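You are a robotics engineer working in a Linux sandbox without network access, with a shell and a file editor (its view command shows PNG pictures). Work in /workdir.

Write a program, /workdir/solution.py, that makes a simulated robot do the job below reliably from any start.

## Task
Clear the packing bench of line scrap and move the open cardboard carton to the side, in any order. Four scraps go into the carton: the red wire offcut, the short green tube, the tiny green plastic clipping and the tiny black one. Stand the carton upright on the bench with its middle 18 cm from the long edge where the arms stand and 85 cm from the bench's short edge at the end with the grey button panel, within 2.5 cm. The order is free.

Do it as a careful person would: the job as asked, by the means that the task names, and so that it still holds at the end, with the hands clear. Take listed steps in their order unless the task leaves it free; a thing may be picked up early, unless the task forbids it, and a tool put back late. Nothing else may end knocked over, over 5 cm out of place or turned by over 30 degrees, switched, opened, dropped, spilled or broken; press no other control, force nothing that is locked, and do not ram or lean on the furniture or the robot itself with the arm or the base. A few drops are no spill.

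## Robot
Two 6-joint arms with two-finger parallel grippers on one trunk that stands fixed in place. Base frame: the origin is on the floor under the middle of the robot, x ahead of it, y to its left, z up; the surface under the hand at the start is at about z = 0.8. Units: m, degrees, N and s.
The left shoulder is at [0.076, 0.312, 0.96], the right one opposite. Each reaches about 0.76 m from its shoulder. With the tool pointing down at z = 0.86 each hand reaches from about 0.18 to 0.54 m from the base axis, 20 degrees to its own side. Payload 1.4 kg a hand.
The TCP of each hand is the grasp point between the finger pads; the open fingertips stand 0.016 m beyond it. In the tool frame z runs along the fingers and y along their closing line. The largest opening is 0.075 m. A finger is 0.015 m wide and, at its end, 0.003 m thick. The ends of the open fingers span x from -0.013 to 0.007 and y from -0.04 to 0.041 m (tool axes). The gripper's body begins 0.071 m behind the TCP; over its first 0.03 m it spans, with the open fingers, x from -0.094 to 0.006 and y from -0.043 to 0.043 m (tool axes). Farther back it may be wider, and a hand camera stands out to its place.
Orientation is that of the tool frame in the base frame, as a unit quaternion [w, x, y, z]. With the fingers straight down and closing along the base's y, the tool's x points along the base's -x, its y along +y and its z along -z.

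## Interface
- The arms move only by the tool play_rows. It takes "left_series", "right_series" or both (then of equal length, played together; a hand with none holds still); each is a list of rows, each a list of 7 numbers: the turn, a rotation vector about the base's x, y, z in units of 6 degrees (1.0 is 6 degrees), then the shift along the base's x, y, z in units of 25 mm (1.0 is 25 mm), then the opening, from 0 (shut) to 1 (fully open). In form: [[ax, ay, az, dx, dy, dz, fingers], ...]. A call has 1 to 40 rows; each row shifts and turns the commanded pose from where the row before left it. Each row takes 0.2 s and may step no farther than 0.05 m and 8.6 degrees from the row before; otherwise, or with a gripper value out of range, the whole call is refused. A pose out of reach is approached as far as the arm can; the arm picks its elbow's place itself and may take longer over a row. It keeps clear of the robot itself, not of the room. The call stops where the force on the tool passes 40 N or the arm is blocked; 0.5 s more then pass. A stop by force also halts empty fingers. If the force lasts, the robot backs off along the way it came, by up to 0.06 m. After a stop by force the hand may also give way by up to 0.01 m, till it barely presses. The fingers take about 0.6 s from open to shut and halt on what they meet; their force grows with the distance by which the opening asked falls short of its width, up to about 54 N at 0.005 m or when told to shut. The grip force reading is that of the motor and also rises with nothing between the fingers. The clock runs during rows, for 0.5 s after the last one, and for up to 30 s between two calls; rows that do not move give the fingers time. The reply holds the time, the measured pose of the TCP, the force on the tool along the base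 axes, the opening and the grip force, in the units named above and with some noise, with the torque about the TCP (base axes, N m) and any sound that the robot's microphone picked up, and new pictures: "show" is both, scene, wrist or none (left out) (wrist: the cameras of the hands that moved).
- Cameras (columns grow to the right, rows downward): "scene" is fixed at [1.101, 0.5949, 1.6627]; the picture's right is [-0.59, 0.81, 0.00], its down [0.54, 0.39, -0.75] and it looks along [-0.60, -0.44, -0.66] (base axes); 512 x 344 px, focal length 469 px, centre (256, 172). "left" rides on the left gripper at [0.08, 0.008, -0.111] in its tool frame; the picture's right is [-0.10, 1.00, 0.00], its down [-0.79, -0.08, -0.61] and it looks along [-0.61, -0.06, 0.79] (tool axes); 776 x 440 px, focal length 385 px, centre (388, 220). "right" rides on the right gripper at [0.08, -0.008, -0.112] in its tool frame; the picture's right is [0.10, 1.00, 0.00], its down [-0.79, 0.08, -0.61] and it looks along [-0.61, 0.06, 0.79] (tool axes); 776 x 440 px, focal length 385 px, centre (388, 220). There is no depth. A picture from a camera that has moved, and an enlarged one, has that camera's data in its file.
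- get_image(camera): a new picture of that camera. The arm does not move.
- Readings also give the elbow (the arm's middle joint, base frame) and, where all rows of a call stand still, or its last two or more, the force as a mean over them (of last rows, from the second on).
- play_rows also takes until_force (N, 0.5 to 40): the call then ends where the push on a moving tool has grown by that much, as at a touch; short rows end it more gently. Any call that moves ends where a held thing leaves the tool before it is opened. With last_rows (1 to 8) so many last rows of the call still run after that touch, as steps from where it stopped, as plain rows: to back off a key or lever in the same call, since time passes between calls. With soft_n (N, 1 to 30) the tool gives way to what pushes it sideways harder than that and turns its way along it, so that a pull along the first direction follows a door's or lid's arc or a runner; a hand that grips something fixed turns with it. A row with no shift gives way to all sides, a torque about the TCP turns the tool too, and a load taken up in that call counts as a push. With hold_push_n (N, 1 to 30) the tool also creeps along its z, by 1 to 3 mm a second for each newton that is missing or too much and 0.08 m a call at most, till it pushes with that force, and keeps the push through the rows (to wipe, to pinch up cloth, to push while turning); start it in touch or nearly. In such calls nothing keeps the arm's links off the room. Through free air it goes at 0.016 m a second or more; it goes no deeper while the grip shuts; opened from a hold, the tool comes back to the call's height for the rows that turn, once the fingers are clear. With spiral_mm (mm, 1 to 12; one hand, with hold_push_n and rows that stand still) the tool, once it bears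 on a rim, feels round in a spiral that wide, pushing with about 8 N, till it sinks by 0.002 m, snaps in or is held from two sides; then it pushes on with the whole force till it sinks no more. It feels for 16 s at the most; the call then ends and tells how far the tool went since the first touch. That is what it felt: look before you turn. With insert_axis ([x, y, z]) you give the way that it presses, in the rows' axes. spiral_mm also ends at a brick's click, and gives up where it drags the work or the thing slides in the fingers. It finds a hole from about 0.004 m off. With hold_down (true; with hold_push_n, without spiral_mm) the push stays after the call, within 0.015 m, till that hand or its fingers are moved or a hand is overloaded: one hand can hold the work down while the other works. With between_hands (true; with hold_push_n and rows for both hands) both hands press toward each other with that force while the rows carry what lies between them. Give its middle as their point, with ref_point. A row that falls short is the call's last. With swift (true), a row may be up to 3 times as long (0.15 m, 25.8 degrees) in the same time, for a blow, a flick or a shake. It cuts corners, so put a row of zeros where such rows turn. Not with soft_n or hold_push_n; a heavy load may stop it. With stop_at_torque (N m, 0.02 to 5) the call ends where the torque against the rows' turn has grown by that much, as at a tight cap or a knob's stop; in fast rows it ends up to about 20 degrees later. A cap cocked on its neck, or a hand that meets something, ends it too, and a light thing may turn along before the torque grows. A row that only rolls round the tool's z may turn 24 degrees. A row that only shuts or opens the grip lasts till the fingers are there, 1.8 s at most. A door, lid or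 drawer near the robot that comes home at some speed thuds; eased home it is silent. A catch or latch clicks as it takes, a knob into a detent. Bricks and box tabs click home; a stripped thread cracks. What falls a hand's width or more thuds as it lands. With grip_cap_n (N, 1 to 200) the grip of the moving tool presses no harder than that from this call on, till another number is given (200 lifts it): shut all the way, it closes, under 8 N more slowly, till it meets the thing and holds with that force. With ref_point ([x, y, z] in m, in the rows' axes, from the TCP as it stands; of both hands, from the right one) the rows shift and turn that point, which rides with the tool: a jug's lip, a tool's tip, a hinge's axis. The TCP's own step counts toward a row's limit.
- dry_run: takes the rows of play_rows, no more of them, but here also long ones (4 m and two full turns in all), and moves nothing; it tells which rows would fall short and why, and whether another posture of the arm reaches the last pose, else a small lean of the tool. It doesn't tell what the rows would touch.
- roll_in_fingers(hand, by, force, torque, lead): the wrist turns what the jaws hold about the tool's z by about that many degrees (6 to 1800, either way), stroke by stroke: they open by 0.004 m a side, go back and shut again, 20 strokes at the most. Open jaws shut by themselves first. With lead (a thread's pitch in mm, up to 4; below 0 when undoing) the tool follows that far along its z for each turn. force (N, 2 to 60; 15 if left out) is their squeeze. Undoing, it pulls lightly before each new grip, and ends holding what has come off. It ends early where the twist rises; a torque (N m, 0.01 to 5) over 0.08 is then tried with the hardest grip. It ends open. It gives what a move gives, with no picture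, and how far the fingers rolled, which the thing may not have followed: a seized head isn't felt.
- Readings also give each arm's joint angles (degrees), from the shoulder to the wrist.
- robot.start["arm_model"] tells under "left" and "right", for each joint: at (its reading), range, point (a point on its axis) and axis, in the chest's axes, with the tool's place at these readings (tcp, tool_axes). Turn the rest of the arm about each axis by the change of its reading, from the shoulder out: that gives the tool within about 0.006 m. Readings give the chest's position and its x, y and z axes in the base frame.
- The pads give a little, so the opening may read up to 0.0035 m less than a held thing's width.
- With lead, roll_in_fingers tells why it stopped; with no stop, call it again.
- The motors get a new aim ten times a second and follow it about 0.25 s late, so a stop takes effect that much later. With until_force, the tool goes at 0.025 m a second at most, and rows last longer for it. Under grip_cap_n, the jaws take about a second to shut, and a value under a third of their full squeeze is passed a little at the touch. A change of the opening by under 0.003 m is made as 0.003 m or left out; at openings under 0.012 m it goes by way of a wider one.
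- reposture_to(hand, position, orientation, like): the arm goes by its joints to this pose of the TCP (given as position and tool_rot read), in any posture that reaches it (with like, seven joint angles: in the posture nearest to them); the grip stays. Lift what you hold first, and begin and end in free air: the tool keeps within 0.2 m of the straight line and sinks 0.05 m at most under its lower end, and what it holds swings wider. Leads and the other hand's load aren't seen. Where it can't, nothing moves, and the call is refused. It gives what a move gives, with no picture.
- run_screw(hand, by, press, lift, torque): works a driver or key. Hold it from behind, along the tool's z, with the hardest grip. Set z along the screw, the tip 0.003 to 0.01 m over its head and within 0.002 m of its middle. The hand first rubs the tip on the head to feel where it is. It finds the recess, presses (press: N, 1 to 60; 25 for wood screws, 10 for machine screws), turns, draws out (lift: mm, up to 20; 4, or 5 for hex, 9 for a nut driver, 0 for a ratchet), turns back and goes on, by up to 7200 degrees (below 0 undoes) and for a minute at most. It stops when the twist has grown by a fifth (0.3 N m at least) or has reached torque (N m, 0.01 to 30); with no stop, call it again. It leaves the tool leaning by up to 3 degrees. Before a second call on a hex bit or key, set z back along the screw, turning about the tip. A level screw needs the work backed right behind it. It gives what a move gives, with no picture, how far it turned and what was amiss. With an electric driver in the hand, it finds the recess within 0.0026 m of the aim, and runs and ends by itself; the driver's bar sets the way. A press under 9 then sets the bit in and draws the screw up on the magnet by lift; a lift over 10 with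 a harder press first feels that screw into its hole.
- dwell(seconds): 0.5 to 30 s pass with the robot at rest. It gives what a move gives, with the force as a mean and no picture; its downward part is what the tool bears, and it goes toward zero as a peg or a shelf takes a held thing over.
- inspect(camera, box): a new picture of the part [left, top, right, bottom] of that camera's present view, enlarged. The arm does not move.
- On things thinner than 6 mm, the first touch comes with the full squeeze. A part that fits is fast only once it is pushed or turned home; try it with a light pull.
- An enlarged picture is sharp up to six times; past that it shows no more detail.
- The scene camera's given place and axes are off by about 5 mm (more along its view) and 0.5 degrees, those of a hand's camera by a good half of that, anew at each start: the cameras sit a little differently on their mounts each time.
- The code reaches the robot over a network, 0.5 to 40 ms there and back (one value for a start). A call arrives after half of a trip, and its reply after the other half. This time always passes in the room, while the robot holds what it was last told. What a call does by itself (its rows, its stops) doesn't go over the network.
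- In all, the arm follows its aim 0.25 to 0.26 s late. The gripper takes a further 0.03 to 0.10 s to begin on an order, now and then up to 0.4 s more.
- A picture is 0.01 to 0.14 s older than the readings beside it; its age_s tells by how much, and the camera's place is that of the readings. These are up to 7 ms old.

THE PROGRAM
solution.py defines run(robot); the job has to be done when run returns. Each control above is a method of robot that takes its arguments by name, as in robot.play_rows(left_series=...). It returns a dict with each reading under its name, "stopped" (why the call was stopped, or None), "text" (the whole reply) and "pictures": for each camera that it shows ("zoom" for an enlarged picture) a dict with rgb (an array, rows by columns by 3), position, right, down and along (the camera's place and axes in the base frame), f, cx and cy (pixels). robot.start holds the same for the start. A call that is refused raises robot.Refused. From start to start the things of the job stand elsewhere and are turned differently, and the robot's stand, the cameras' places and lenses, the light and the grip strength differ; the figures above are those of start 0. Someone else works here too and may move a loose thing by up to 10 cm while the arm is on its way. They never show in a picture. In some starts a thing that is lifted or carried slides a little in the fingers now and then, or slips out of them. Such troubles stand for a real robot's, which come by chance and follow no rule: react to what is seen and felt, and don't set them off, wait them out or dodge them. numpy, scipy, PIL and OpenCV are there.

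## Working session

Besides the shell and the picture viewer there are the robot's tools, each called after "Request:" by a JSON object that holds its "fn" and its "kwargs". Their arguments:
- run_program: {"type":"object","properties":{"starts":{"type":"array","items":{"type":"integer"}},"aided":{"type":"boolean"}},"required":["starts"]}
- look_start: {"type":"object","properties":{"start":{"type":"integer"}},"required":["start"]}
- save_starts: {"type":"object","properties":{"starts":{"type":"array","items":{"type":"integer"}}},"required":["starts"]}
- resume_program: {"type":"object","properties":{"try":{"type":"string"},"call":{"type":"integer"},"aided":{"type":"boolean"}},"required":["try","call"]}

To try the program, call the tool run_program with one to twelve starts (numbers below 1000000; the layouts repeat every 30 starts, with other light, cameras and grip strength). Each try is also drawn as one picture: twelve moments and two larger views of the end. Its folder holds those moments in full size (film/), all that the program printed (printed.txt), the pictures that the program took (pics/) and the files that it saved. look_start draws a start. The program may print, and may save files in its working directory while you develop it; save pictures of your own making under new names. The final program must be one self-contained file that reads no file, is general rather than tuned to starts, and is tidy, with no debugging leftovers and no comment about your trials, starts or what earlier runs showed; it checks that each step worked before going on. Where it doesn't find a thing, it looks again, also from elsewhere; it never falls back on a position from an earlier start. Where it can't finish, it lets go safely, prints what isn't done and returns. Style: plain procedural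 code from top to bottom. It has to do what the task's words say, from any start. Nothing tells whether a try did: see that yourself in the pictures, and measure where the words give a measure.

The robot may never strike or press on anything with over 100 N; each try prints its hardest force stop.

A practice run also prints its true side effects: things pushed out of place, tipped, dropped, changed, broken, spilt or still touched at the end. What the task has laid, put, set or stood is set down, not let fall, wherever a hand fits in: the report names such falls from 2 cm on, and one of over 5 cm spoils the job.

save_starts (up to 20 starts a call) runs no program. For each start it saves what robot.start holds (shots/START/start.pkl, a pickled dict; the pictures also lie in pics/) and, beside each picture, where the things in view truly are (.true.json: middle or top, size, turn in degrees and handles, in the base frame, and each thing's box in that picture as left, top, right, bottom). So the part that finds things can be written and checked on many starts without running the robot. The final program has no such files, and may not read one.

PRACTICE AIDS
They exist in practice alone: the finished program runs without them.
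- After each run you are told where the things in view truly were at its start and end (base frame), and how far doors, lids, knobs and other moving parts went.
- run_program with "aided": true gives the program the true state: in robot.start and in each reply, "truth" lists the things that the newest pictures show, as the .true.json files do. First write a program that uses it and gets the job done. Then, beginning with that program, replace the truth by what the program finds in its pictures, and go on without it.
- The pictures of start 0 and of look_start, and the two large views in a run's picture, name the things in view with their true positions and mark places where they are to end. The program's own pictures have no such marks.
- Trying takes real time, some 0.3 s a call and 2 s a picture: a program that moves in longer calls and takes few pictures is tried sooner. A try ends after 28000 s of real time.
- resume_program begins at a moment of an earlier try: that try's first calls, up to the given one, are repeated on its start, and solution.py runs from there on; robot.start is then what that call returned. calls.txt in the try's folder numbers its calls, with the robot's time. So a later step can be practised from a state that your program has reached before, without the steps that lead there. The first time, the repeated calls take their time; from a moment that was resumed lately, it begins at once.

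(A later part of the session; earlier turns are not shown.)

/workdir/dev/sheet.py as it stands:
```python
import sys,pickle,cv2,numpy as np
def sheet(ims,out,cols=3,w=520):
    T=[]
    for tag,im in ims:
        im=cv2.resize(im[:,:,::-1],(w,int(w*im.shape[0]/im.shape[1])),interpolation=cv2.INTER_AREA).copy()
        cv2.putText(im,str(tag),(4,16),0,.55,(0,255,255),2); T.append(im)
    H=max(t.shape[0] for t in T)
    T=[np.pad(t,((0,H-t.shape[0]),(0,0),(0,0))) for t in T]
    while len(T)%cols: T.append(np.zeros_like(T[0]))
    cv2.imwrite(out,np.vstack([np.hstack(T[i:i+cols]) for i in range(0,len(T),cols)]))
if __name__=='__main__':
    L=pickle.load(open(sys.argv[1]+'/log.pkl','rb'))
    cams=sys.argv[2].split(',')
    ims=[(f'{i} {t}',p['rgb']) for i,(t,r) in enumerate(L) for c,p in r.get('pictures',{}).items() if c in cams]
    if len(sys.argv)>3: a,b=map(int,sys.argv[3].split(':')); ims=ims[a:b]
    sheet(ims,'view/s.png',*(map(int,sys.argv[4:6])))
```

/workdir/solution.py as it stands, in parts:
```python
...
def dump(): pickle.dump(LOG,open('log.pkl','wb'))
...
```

```bash
cd /workdir; mkdir -p src; cat > src/a_head.py <<'E'
"""Put four scraps into the open carton and stand the carton at its place on the bench.

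Lengths are in metres and angles in degrees, in the robot's base frame.
"""
import itertools

import cv2
import numpy as np
from scipy import ndimage
from scipy.spatial.transform import Rotation

BENCH_Z = 0.8
FROM_LONG_EDGE = 0.18
FROM_SHORT_EDGE = 0.85
TOLERANCE = 0.025

CARTON_HALF = np.array([0.116, 0.157])
RIM_Z = BENCH_Z + 0.18
FLAP_Z = RIM_Z - 0.1
FLAP_OUT = 0.018

FULL_OPENING = 0.075
TRAVEL_Z = RIM_Z + 0.08
DOWN = np.diag([-1.0, 1.0, -1.0])
JOINTS = [0, 1, 3, 4, 5, 6]
OUTWARD = {"left": 1, "right": -1}

E
cat > src/b_kin.py <<'E'

# ---------------------------------------------------------------- geometry

def turn(axis, degrees):
    """Rotation matrix about "x", "y" or "z"; a stack of them for an array of angles."""
    return Rotation.from_euler(axis, degrees, degrees=True).as_matrix()


def from_vector(degrees):
    return Rotation.from_rotvec(degrees, degrees=True).as_matrix()


def to_vector(matrix):
    return Rotation.from_matrix(matrix).as_rotvec(degrees=True)


def heading(vector):
    return np.degrees(np.arctan2(vector[..., 1], vector[..., 0]))


def direction(degrees):
    angle = np.radians(degrees)
    return np.stack([np.cos(angle), np.sin(angle)], axis=-1)


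def wrap(degrees, period=360):
    return (degrees + period / 2) % period - period / 2


def grid(*axes):
    return np.array(list(itertools.product(*axes)), float)


def attitude(yaw, lean, tilt=0.0):
    """Tool axes: fingers down, leaning toward the heading yaw, their closing line tilted."""
    return turn("z", yaw) @ turn("y", -lean) @ turn("x", tilt) @ DOWN


# ---------------------------------------------------------------- arm model

def make_arm(start, side):
    model = start["arm_model"][side]
    chest = np.array(start["chest position"])
    axes = np.array(model["axis"])[JOINTS]
    points = np.array(model["point"])[JOINTS] + chest
    tcp = np.array(model["tcp"]) + chest
    tool = Rotation.from_matrix(np.array(model["tool_axes"]).T).as_matrix()
    wrist = points[5] + axes[5] * ((points[4] - points[5]) @ axes[5])
    arm = {
        "side": side,
        "axes": axes / np.linalg.norm(axes, axis=1, keepdims=True),
        "points": points,
        "home": np.array(model["at"])[JOINTS],
        "range": np.array(model["range"])[JOINTS],
        "tcp": tcp,
        "tool": tool,
        "wrist": (wrist - tcp) @ tool,
        "links": np.linalg.norm(np.diff([*points[1:4], wrist], axis=0), axis=1),
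        "offsets": np.zeros(6),
        "mount": np.zeros(6),
        "opening": FULL_OPENING,
        "reading": start,
    }
    arm["command"] = read_pose(arm, start)
    arm["aim"] = arm["home"]
    arm["home_angles"] = link_angles(arm, tcp, tool)
    nudged = [link_angles(arm, *forward(arm, arm["home"] + step)[:2]) for step in np.eye(6)]
    arm["signs"] = np.sign(np.diag(nudged - arm["home_angles"]))
    return arm


def forward(arm, joints):
    """Position and axes of the tool, and a point on each joint's axis."""
    rotation, shift, points = np.eye(3), np.zeros(3), []
    for step, point in zip(from_vector(arm["axes"] * (joints - arm["home"])[:, None]), arm["points"]):
        points.append(rotation @ point + shift)
        rotation = rotation @ step
        shift = points[-1] - rotation @ point
    return rotation @ arm["tcp"] + shift, rotation @ arm["tool"], np.array(points)


def link_angles(arm, position, axes):
    """The six angles between the links at a tool pose or a stack of them; nan out of reach."""
    base, shoulder = arm["points"][:2]
    upper, fore, hand = arm["links"]
    wrist = position + axes @ arm["wrist"] - base
    swing = heading(wrist)
    local = np.swapaxes(turn("z", swing), -1, -2) @ axes
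    pitch = np.arctan2(local[..., 0, 2], -local[..., 2, 2])
    out = np.hypot(wrist[..., 0], wrist[..., 1]) - np.linalg.norm((shoulder - base)[:2]) - hand * np.sin(pitch)
    up = wrist[..., 2] + base[2] - shoulder[2] + hand * np.cos(pitch)
    with np.errstate(invalid="ignore"):
        bend = np.arccos((out ** 2 + up ** 2 - upper ** 2 - fore ** 2) / (2 * upper * fore))
    rise = np.arctan2(up, out) + np.arctan2(fore * np.sin(bend), upper + fore * np.cos(bend))
    nose = np.cos(pitch)[..., None] * local[..., 0, :] + np.sin(pitch)[..., None] * local[..., 2, :]
    spin = np.arctan2(nose[..., 1], -nose[..., 0])
    sideways = np.arcsin(local[..., 1, 2])
    return np.degrees(np.stack([np.radians(swing), rise, bend, pitch - rise + bend, sideways, spin], axis=-1))


def anchor(arm):
    """How far the joint offsets alone would move the TCP at the start, where its reading holds."""
    return forward(arm, arm["home"] + arm["offsets"])[0] - arm["tcp"]


def inverse(arm, position, axes):
    """Joint readings that bring the tool truly to a pose or a stack of them."""
    angles = link_angles(arm, position + anchor(arm), axes)
    return arm["home"] + arm["signs"] * (angles - arm["home_angles"]) - arm["offsets"]


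def joint_room(arm, joints):
    """Degrees left to the nearest joint limit; negative out of reach."""
    low, high = arm["range"].T
    room = np.minimum(joints - low, high - joints) - np.abs(arm["offsets"])
    return np.nan_to_num(room, nan=-90).min(axis=-1)


def read_pose(arm, reading):
    w, x, y, z = reading[arm["side"] + "_tool_rot"]
    return np.array(reading[arm["side"] + "_position"]), Rotation.from_quat([x, y, z, w]).as_matrix()


def read_joints(arm, reading):
    return np.array(reading[arm["side"] + "_joint angles"])[JOINTS]


def true_pose(arm, reading=None):
    """The tool's pose as read, corrected for the joint offsets."""
    reading = reading or arm["reading"]
    joints = read_joints(arm, reading)
    position, axes, _ = forward(arm, joints + arm["offsets"])
    rounding = read_pose(arm, reading)[0] - forward(arm, joints)[0]
    return position + rounding - anchor(arm), axes

E
cat > src/c_move.py <<'E'

# ---------------------------------------------------------------- moving

def play(robot, arm, goals, speed=0.04, rest=1, **options):
    """Run through joint goals, at most speed metres a row. Returns why it stopped, or None."""
    share = float(arm["opening"] / FULL_OPENING)
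    rows, aims = [], []
    position, axes = arm["command"]
    joints = arm["aim"]
    for goal in goals:
        way = [forward(arm, joints + (goal - joints) * t)[:2] for t in np.linspace(0, 1, 9)]
        shifts = [np.linalg.norm(b[0] - a[0]) / speed for a, b in zip(way, way[1:])]
        turns = [np.linalg.norm(to_vector(b[1] @ a[1].T)) / min(7.5, 400 * speed) for a, b in zip(way, way[1:])]
        count = max(1, int(np.ceil(8 * max(shifts + turns))))
        for aim in np.linspace(joints, goal, count + 1)[1:]:
            next_position, next_axes, _ = forward(arm, aim)
            row = np.r_[to_vector(next_axes @ axes.T) / 6, (next_position - position) / 0.025]
            parts = int(max(np.linalg.norm(row[:3]) / 1.4, np.linalg.norm(row[3:]) / 1.9)) + 1
            rows += [(row / parts).tolist() + [share]] * parts
            position, axes = next_position, next_axes
        joints = goal
    rows += [[0.0] * 6 + [share]] * rest
    arm["command"], arm["aim"] = (position, axes), joints
    for first in range(0, len(rows), 40):
        series = {arm["side"] + "_series": rows[first:first + 40]}
        arm["reading"] = robot.play_rows(**series, **options)
        if arm["reading"]["stopped"]:
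            arm["command"] = read_pose(arm, arm["reading"])
            arm["aim"] = read_joints(arm, arm["reading"])
            break
    return arm["reading"]["stopped"]


def raised(arm, swing, reach, lean, spin=0.0, tilt=0.0, height=TRAVEL_Z):
    """Joints for a pose above the carton's rim; the angles count toward the arm's own side."""
    sign = OUTWARD[arm["side"]]
    position = np.r_[arm["points"][0, :2] + reach * direction(sign * swing), height]
    axes = turn("z", sign * swing) @ turn("y", -lean) @ turn("x", sign * tilt) @ turn("z", sign * spin) @ DOWN
    return inverse(arm, position, axes)

E
cat > dev/lib.py <<'E'
import glob,pickle,sys,json
exec(''.join(open(f).read() for f in sorted(glob.glob('/workdir/src/*.py'))))
np.set_printoptions(linewidth=200,suppress=True,precision=3)
sys.path.insert(0,'/workdir/dev')
from sheet import sheet
E
cat > dev/cov.py <<'E'
exec(open('dev/lib.py').read())
st=pickle.load(open('shots/0/start.pkl','rb'))
rng=np.random.default_rng(0)
for side in ('left','right'):
    arm=make_arm(st,side); e=0
    for i in range(100):
        q=arm['home']+rng.uniform(-40,40,6); e=max(e,np.abs(inverse(arm,*forward(arm,q)[:2])-q).max())
    print(side,arm['signs'],arm['links'],arm['wrist'],e)
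V=[(-35,.22,26,0,0),(-30,.36,26,-60,15),(-5,.42,28,-100,0),(0,.26,26,-40,-15),(5,.2,26,0,0),(15,.28,26,40,15),(5,.42,28,100,0),(35,.2,26,0,0),(45,.3,26,-45,-10),(45,.42,28,-100,0),(55,.45,30,-50,10),(60,.3,26,0,10),(50,.46,32,45,-10)]
X=grid(np.arange(.2,.85,.005),np.arange(-1.1,.3,.005)); X=np.c_[X,np.full(len(X),.8)]
cnt=np.zeros(len(X)); ims=[]
for v in V:
    q=raised(arm,*v); p,R,_=forward(arm,q); print(v,q.round(0),joint_room(arm,q).round(0))
    c=p+R@[.08,-.008,-.112]; C=R@np.array([[.1,1,0],[-.79,.08,-.61],[-.61,.06,.79]]).T
    d=(X-c)@C; u=388+385*d[:,0]/d[:,2]; w=220+385*d[:,1]/d[:,2]
    ok=(d[:,2]>0)&(u>10)&(u<766)&(w>10)&(w<380)&~((w>150)&(abs(u-392)<(w-130)*.8)&(abs(u-392)<140))&(np.linalg.norm((X-c)[:,:2],axis=1)<(c[2]-.8)*np.tan(np.radians(62)))
    cnt+=ok; ims.append((v,np.dstack([ok.reshape(130,-1)*200]*3).astype(np.uint8)))
ims.append(('sum',np.dstack([np.clip(cnt.reshape(130,-1)*50,0,255)]*3).astype(np.uint8)))
for t,im in ims: cv2.rectangle(im,(20,24),(279,110),(255,0,0),1); cv2.rectangle(im,(90,24),(170,96),(0,255,0),1)
sheet(ims,'view/s.png',4,330)
E
python3 dev/cov.py
```

```text
left [-1. -1.  1. -1.  1. -1.] [0.264 0.252 0.074] [-0.044 -0.    -0.166] 0.01252091943783995
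right [ 1. -1.  1. -1. -1.  1.] [0.264 0.252 0.074] [-0.044  0.    -0.166] 0.023374385773934137
(-35, 0.22, 26, 0, 0) [ 35. -22. 105.  71.  90.   0.] 17.0
(-30, 0.36, 26, -60, 15) [ 44.   6.  86.  66. 111. -46.] 22.0
(-5, 0.42, 28, -100, 0) [ 12.   8.  85.  59.  93. -93.] 25.0
(0, 0.26, 26, -40, -15) [ -4. -16. 102.  70.  73. -44.] 18.0
(5, 0.2, 26, 0, 0) [ -5. -26. 107.  73.  90.   0.] 15.0
(15, 0.28, 26, 40, 15) [-11. -12.  99.  68. 107.  44.] 20.0
(5, 0.42, 28, 100, 0) [-12.   8.  85.  59.  87.  93.] 25.0
(35, 0.2, 26, 0, 0) [-35. -26. 107.  73.  90.   0.] 15.0
(45, 0.3, 26, -45, -10) [-45.  -9.  96.  67.  80. -45.] 21.0
(45, 0.42, 28, -100, 0) [-38.   8.  85.  59.  93. -93.] 25.0
(55, 0.45, 30, -50, 10) [-46.  23.  64.  65. 104. -42.] 23.0
(60, 0.3, 26, 0, 10) [-54.  -5.  93.  68. 103.   6.] 20.0
(50, 0.46, 32, 45, -10) [-58.  24.  63.  63.  76.  38.] 25.0
```

View /workdir/view/s.png

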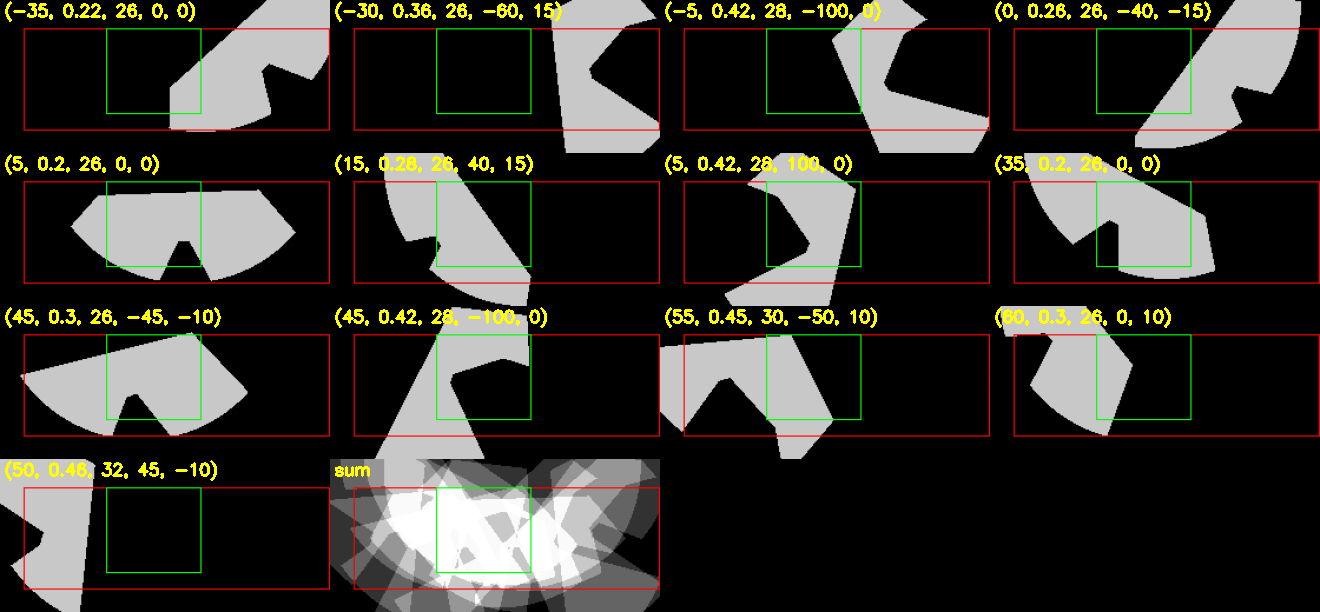

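```bash
cd /workdir; cat > dev/harness.py <<'E'


# ---- development harness
import pickle as _pickle, time as _time, traceback as _tb
_LOG=[]
class _Proxy:
    def __init__(self,robot):
        self._r=robot; self.start=robot.start; self.Refused=robot.Refused; _LOG.append(('start',robot.start))
    def __getattr__(self,name):
        def f(**kw):
            r=getattr(self._r,name)(**kw)
            import sys
            fr=sys._getframe(1); names=[]
            while fr and len(names)<4: names.append(fr.f_code.co_name); fr=fr.f_back
            r2=dict(r); r2['kw']=kw; r2.pop('text',None)
            if 'pictures' in r2 and not _KEEP:
                r2['pictures']={k:{a:b for a,b in v.items() if a!='rgb'} for k,v in r2['pictures'].items()}
            _LOG.append(('/'.join(n for n in names[::-1] if n not in('play','run','_run')),r2))
            if r.get('stopped'): print('   [stopped]',_LOG[-1][0],r['stopped'])
            return r
        return f
_KEEP=True
_run=run
def run(robot):
    t=_time.process_time()
    try: _run(_Proxy(robot))
    finally:
        _pickle.dump(_LOG,open('log.pkl','wb'))
E
cat > dev/e4.py <<'E'
SURVEY=[(-35,.22,26,0,0),(-25,.36,26,-50,10),(0,.26,26,-40,-15),(5,.18,26,0,0),(-15,.34,24,60,-10),(-10,.36,24,105,10),(20,.4,26,80,0),(45,.46,32,60,-10),(45,.46,30,10,0),(55,.45,30,-50,10),(45,.4,26,-105,-10),(45,.3,26,-45,-10),(40,.2,26,0,0)]
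def run(robot):
    arms=[make_arm(robot.start,s) for s in('left','right')]
    for arm in arms:
        p,R=arm['command']; sw=heading(p-arm['points'][0]); ax=np.r_[direction(sw-90),0]
        play(robot,arm,[inverse(arm,np.r_[p[:2],z],from_vector(ax*l)@R) for z,l in((.92,6),(.97,14),(1.02,22),(1.06,30))])
        arm['opening']=0
        play(robot,arm,[raised(arm,*SURVEY[-1])])
    for arm in arms:
        for v in SURVEY: play(robot,arm,[raised(arm,*v)],show='wrist')
    robot.get_image(camera='scene')
E
cat src/*.py dev/e4.py dev/harness.py > solution.py; df -h /workdir | tail -1
```

```text
/dev/vda        252G  1.8G   80G   3% /
```

Request:
{"fn": "run_program", "kwargs": {"starts": [2,7,9,13,18,21,24,25,26,28], "aided": true}}

```text
start 2: the program ran to its end; ended at 67 s after 31 calls; force stops 0; side effects: none; picture: runs/007_start2/film.png
truly, at the start (base frame, m): red wire offcut middle [0.579, 0.513, 0.804], turned 86.0 degrees; open cardboard box middle [0.55, 0.038, 0.89], turned -90.0 degrees; plastic clipping middle [0.588, 0.376, 0.803], turned -106.0 degrees; packing bench top [0.83, 0.025, 0.8], turned -90.0 degrees; green tube offcut middle [0.624, -0.506, 0.804], turned 63.0 degrees; plastic clipping middle [0.567, -0.544, 0.803], turned 100.0 degrees; pen middle [0.73, 0.5, 0.805], turned -96.0 degrees; marker pen middle [0.8, 0.48, 0.809], turned -82.0 degrees
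truly, at the end (base frame, m): red wire offcut middle [0.579, 0.513, 0.804], turned 86.0 degrees; open cardboard box middle [0.55, 0.038, 0.89], turned -90.0 degrees; plastic clipping middle [0.588, 0.376, 0.803], turned -106.0 degrees; packing bench top [0.83, 0.025, 0.8], turned -90.0 degrees; green tube offcut middle [0.624, -0.506, 0.804], turned 63.0 degrees; plastic clipping middle [0.567, -0.544, 0.803], turned 100.0 degrees

start 7: the program ran to its end; ended at 66 s after 31 calls; force stops 0; side effects: none; picture: runs/007_start7/film.png
truly, at the start (base frame, m): red wire offcut middle [0.407, 0.509, 0.804], turned 4.0 degrees; open cardboard box middle [0.578, 0.194, 0.89], turned -90.0 degrees; plastic clipping middle [0.575, 0.464, 0.803], turned 174.0 degrees; packing bench top [0.73, 0.075, 0.8], turned -90.0 degrees; green tube offcut middle [0.369, -0.34, 0.804], turned 142.0 degrees; plastic clipping middle [0.484, -0.408, 0.803], turned -62.0 degrees; shipping label middle [0.64, -0.59, 0.801], turned -85.0 degrees; pen middle [0.63, 0.55, 0.805], turned -96.0 degrees; shipping label middle [0.73, -0.58, 0.801], turned -94.0 degrees
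truly, at the end (base frame, m): red wire offcut middle [0.407, 0.509, 0.804], turned 4.0 degrees; open cardboard box middle [0.578, 0.194, 0.89], turned -90.0 degrees; plastic clipping middle [0.575, 0.464, 0.803], turned 174.0 degrees; packing bench top [0.73, 0.075, 0.8], turned -90.0 degrees; green tube offcut middle [0.369, -0.34, 0.804], turned 142.0 degrees; plastic clipping middle [0.484, -0.408, 0.803], turned -62.0 degrees
truly, parts that move: barcode scanner trigger turns from 0 (shut) to 12 (open) degrees: -0 at the start, -0 to -0 on the way, -0 at the end; tare key slides from 0 (shut) to 2 (open) mm: -0 at the start, -0 to -0 on the way, -0 at the end

start 9: the program ran to its end; ended at 67 s after 31 calls; force stops 0; side effects: none; picture: runs/007_start9/film.png
truly, at the start (base frame, m): red wire offcut middle [0.535, 0.487, 0.804], turned 160.0 degrees; open cardboard box middle [0.472, -0.056, 0.89], turned -90.0 degrees; plastic clipping middle [0.547, 0.377, 0.803], turned 45.0 degrees; packing bench top [0.78, -0.025, 0.8], turned -90.0 degrees; green tube offcut middle [0.514, -0.504, 0.804], turned 108.0 degrees; pen middle [0.68, 0.45, 0.805], turned -96.0 degrees; marker pen middle [0.75, 0.43, 0.809], turned -82.0 degrees
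truly, at the end (base frame, m): red wire offcut middle [0.535, 0.487, 0.804], turned 160.0 degrees; open cardboard box middle [0.472, -0.056, 0.89], turned -90.0 degrees; plastic clipping middle [0.547, 0.377, 0.803], turned 45.0 degrees; packing bench top [0.78, -0.025, 0.8], turned -90.0 degrees; green tube offcut middle [0.514, -0.504, 0.804], turned 108.0 degrees; plastic clipping middle [0.531, -0.423, 0.803], turned -6.0 degrees
truly, parts that move: barcode scanner trigger turns from 0 (shut) to 12 (open) degrees: -0 at the start, -0 to -0 on the way, -0 at the end

start 13: the program ran to its end; ended at 66 s after 31 calls; force stops 0; side effects: none; picture: runs/007_start13/film.png
truly, at the start (base frame, m): red wire offcut middle [0.447, 0.349, 0.804], turned -32.0 degrees; open cardboard box middle [0.519, -0.067, 0.89], turned -90.0 degrees; plastic clipping middle [0.544, 0.209, 0.803], turned 33.0 degrees; green tube offcut middle [0.458, -0.45, 0.804], turned 52.0 degrees; plastic clipping middle [0.387, -0.436, 0.803], turned 178.0 degrees
truly, at the end (base frame, m): red wire offcut middle [0.447, 0.349, 0.804], turned -32.0 degrees; open cardboard box middle [0.519, -0.067, 0.89], turned -90.0 degrees; plastic clipping middle [0.544, 0.209, 0.803], turned 33.0 degrees; green tube offcut middle [0.458, -0.45, 0.804], turned 52.0 degrees; plastic clipping middle [0.387, -0.436, 0.803], turned 178.0 degrees
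truly, parts that move: barcode scanner trigger turns from 0 (shut) to 12 (open) degrees: -0 at the start, -0 to -0 on the way, -0 at the end; tare key slides from 0 (shut) to 2 (open) mm: -0 at the start, -0 to -0 on the way, -0 at the end

start 18: the program ran to its end; ended at 67 s after 31 calls; force stops 0; side effects: none; picture: runs/007_start18/film.png
truly, at the start (base frame, m): red wire offcut middle [0.392, 0.536, 0.804], turned 174.0 degrees; open cardboard box middle [0.438, 0.066, 0.89], turned -90.0 degrees; packing bench top [0.73, 0.075, 0.8], turned -90.0 degrees; green tube offcut middle [0.436, -0.442, 0.804], turned -5.0 degrees; plastic clipping middle [0.498, -0.493, 0.803], turned 2.0 degrees; pen middle [0.63, 0.55, 0.805], turned -96.0 degrees; tare key middle [0.745, -0.325, 0.85], slid to -0.0 (shut 0.0, open 0.002); marker pen middle [0.7, 0.53, 0.809], turned -82.0 degrees; shipping label middle [0.64, -0.59, 0.801], turned -85.0 degrees; packing tape roll middle [0.66, 0.75, 0.824], turned -90.0 degrees; shipping label middle [0.73, -0.58, 0.801], turned -94.0 degrees
truly, at the end (base frame, m): red wire offcut middle [0.392, 0.536, 0.804], turned 174.0 degrees; open cardboard box middle [0.438, 0.066, 0.89], turned -90.0 degrees; plastic clipping middle [0.518, 0.408, 0.803], turned -142.0 degrees; packing bench top [0.73, 0.075, 0.8], turned -90.0 degrees; green tube offcut middle [0.436, -0.442, 0.804], turned -5.0 degrees; plastic clipping middle [0.498, -0.493, 0.803], turned 2.0 degrees
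truly, parts that move: tare key slides from 0 (shut) to 2 (open) mm: -0 at the start, -0 to -0 on the way, -0 at the end; barcode scanner trigger turns from 0 (shut) to 12 (open) degrees: -0 at the start, -0 to -0 on the way, -0 at the end

start 21: the program ran to its end; ended at 67 s after 31 calls; force stops 0; side effects: none; picture: runs/007_start21/film.png
truly, at the start (base frame, m): red wire offcut middle [0.346, 0.548, 0.804], turned 9.0 degrees; open cardboard box middle [0.403, 0.207, 0.89], turned -90.0 degrees; plastic clipping middle [0.48, 0.549, 0.803], turned -47.0 degrees; packing bench top [0.68, 0.075, 0.8], turned -90.0 degrees; green tube offcut middle [0.437, -0.42, 0.804], turned 33.0 degrees; plastic clipping middle [0.575, -0.319, 0.803], turned -144.0 degrees; pen middle [0.58, 0.55, 0.805], turned -96.0 degrees; shipping label middle [0.59, -0.59, 0.801], turned -85.0 degrees; packing tape roll middle [0.61, 0.75, 0.824], turned -90.0 degrees; marker pen middle [0.65, 0.53, 0.809], turned -82.0 degrees; shipping label middle [0.68, -0.58, 0.801], turned -94.0 degrees
truly, at the end (base frame, m): red wire offcut middle [0.346, 0.548, 0.804], turned 9.0 degrees; open cardboard box middle [0.403, 0.207, 0.89], turned -90.0 degrees; plastic clipping middle [0.48, 0.549, 0.803], turned -47.0 degrees; packing bench top [0.68, 0.075, 0.8], turned -90.0 degrees; green tube offcut middle [0.437, -0.42, 0.804], turned 33.0 degrees; plastic clipping middle [0.575, -0.319, 0.803], turned -144.0 degrees
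truly, parts that move: barcode scanner trigger turns from 0 (shut) to 12 (open) degrees: -0 at the start, -0 to -0 on the way, -0 at the end; tare key slides from 0 (shut) to 2 (open) mm: -0 at the start, -0 to -0 on the way, -0 at the end

start 24: the program ran to its end; ended at 66 s after 31 calls; force stops 0; side effects: none; picture: runs/007_start24/film.png
truly, at the start (base frame, m): red wire offcut middle [0.425, 0.472, 0.804], turned -53.0 degrees; open cardboard box middle [0.459, 0.08, 0.89], turned -90.0 degrees; plastic clipping middle [0.677, 0.386, 0.803], turned -174.0 degrees; packing bench top [0.73, 0.025, 0.8], turned -90.0 degrees; green tube offcut middle [0.539, -0.447, 0.804], turned -169.0 degrees; plastic clipping middle [0.471, -0.462, 0.803], turned -32.0 degrees; pen middle [0.63, 0.5, 0.805], turned -96.0 degrees; marker pen middle [0.7, 0.48, 0.809], turned -82.0 degrees; packing tape roll middle [0.66, 0.7, 0.824], turned -90.0 degrees; shipping label middle [0.64, -0.64, 0.801], turned -85.0 degrees
truly, at the end (base frame, m): red wire offcut middle [0.425, 0.472, 0.804], turned -53.0 degrees; open cardboard box middle [0.459, 0.08, 0.89], turned -90.0 degrees; plastic clipping middle [0.677, 0.386, 0.803], turned -174.0 degrees; packing bench top [0.73, 0.025, 0.8], turned -90.0 degrees; green tube offcut middle [0.539, -0.447, 0.804], turned -169.0 degrees; plastic clipping middle [0.471, -0.462, 0.803], turned -32.0 degrees
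truly, parts that move: barcode scanner trigger turns from 0 (shut) to 12 (open) degrees: -0 at the start, -0 to -0 on the way, -0 at the end; tare key slides from 0 (shut) to 2 (open) mm: -0 at the start, -0 to -0 on the way, -0 at the end

start 25: the program ran to its end; ended at 68 s after 31 calls; force stops 0; side effects: none; picture: runs/007_start25/film.png
truly, at the start (base frame, m): red wire offcut middle [0.375, 0.52, 0.804], turned 29.0 degrees; open cardboard box middle [0.499, 0.186, 0.89], turned -90.0 degrees; packing bench top [0.73, 0.125, 0.8], turned -90.0 degrees; green tube offcut middle [0.49, -0.364, 0.804], turned -96.0 degrees; plastic clipping middle [0.566, -0.436, 0.803], turned -64.0 degrees; shipping label middle [0.64, -0.54, 0.801], turned -85.0 degrees; shipping label middle [0.73, -0.53, 0.801], turned -94.0 degrees; pen middle [0.63, 0.6, 0.805], turned -96.0 degrees; marker pen middle [0.7, 0.58, 0.809], turned -82.0 degrees
truly, at the end (base frame, m): red wire offcut middle [0.375, 0.52, 0.804], turned 29.0 degrees; open cardboard box middle [0.499, 0.186, 0.89], turned -90.0 degrees; plastic clipping middle [0.498, 0.485, 0.803], turned -30.0 degrees; packing bench top [0.73, 0.125, 0.8], turned -90.0 degrees; green tube offcut middle [0.49, -0.364, 0.804], turned -96.0 degrees; plastic clipping middle [0.566, -0.436, 0.803], turned -64.0 degrees
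truly, parts that move: tare key slides from 0 (shut) to 2 (open) mm: -0 at the start, -0 to -0 on the way, -0 at the end

start 26: the program ran to its end; ended at 66 s after 31 calls; force stops 0; side effects: none; picture: runs/007_start26/film.png
truly, at the start (base frame, m): red wire offcut middle [0.437, 0.475, 0.804], turned -141.0 degrees; open cardboard box middle [0.519, 0.008, 0.89], turned -90.0 degrees; plastic clipping middle [0.506, 0.308, 0.803], turned -92.0 degrees; packing bench top [0.68, 0.025, 0.8], turned -90.0 degrees; green tube offcut middle [0.51, -0.476, 0.804], turned 46.0 degrees; plastic clipping middle [0.362, -0.38, 0.803], turned -113.0 degrees; pen middle [0.58, 0.5, 0.805], turned -96.0 degrees; marker pen middle [0.65, 0.48, 0.809], turned -82.0 degrees; shipping label middle [0.59, -0.64, 0.801], turned -85.0 degrees; shipping label middle [0.68, -0.63, 0.801], turned -94.0 degrees; small cardboard box middle [0.82, 0.43, 0.845], turned -93.0 degrees
truly, at the end (base frame, m): red wire offcut middle [0.437, 0.475, 0.804], turned -141.0 degrees; open cardboard box middle [0.519, 0.008, 0.89], turned -90.0 degrees; plastic clipping middle [0.506, 0.308, 0.803], turned -92.0 degrees; packing bench top [0.68, 0.025, 0.8], turned -90.0 degrees; green tube offcut middle [0.51, -0.476, 0.804], turned 46.0 degrees; plastic clipping middle [0.362, -0.38, 0.803], turned -113.0 degrees
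truly, parts that move: barcode scanner trigger turns from 0 (shut) to 12 (open) degrees: -0 at the start, -0 to -0 on the way, -0 at the end; tare key slides from 0 (shut) to 2 (open) mm: -0 at the start, -0 to -0 on the way, -0 at the end

start 28: the program ran to its end; ended at 66 s after 31 calls; force stops 0; side effects: none; picture: runs/007_start28/film.png
truly, at the start (base frame, m): red wire offcut middle [0.485, 0.293, 0.804], turned 158.0 degrees; open cardboard box middle [0.464, 0.003, 0.89], turned -90.0 degrees; green tube offcut middle [0.398, -0.434, 0.804], turned 87.0 degrees; plastic clipping middle [0.509, -0.458, 0.803], turned -44.0 degrees; pen middle [0.63, 0.5, 0.805], turned -96.0 degrees; marker pen middle [0.7, 0.48, 0.809], turned -82.0 degrees; packing tape roll middle [0.66, 0.7, 0.824], turned -90.0 degrees; shipping label middle [0.64, -0.64, 0.801], turned -85.0 degrees
truly, at the end (base frame, m): red wire offcut middle [0.485, 0.293, 0.804], turned 158.0 degrees; open cardboard box middle [0.464, 0.003, 0.89], turned -90.0 degrees; plastic clipping middle [0.633, 0.318, 0.803], turned -54.0 degrees; green tube offcut middle [0.398, -0.434, 0.804], turned 87.0 degrees; plastic clipping middle [0.509, -0.458, 0.803], turned -44.0 degrees
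truly, parts that move: barcode scanner trigger turns from 0 (shut) to 12 (open) degrees: -0 at the start, -0 to -0 on the way, -0 at the end; tare key slides from 0 (shut) to 2 (open) mm: -0 at the start, -0 to -0 on the way, -0 at the end
```

```bash
cd /workdir; python3 dev/sheet.py runs/007_start9 left,right 2:28 5 310
```

```text
(no output)
```

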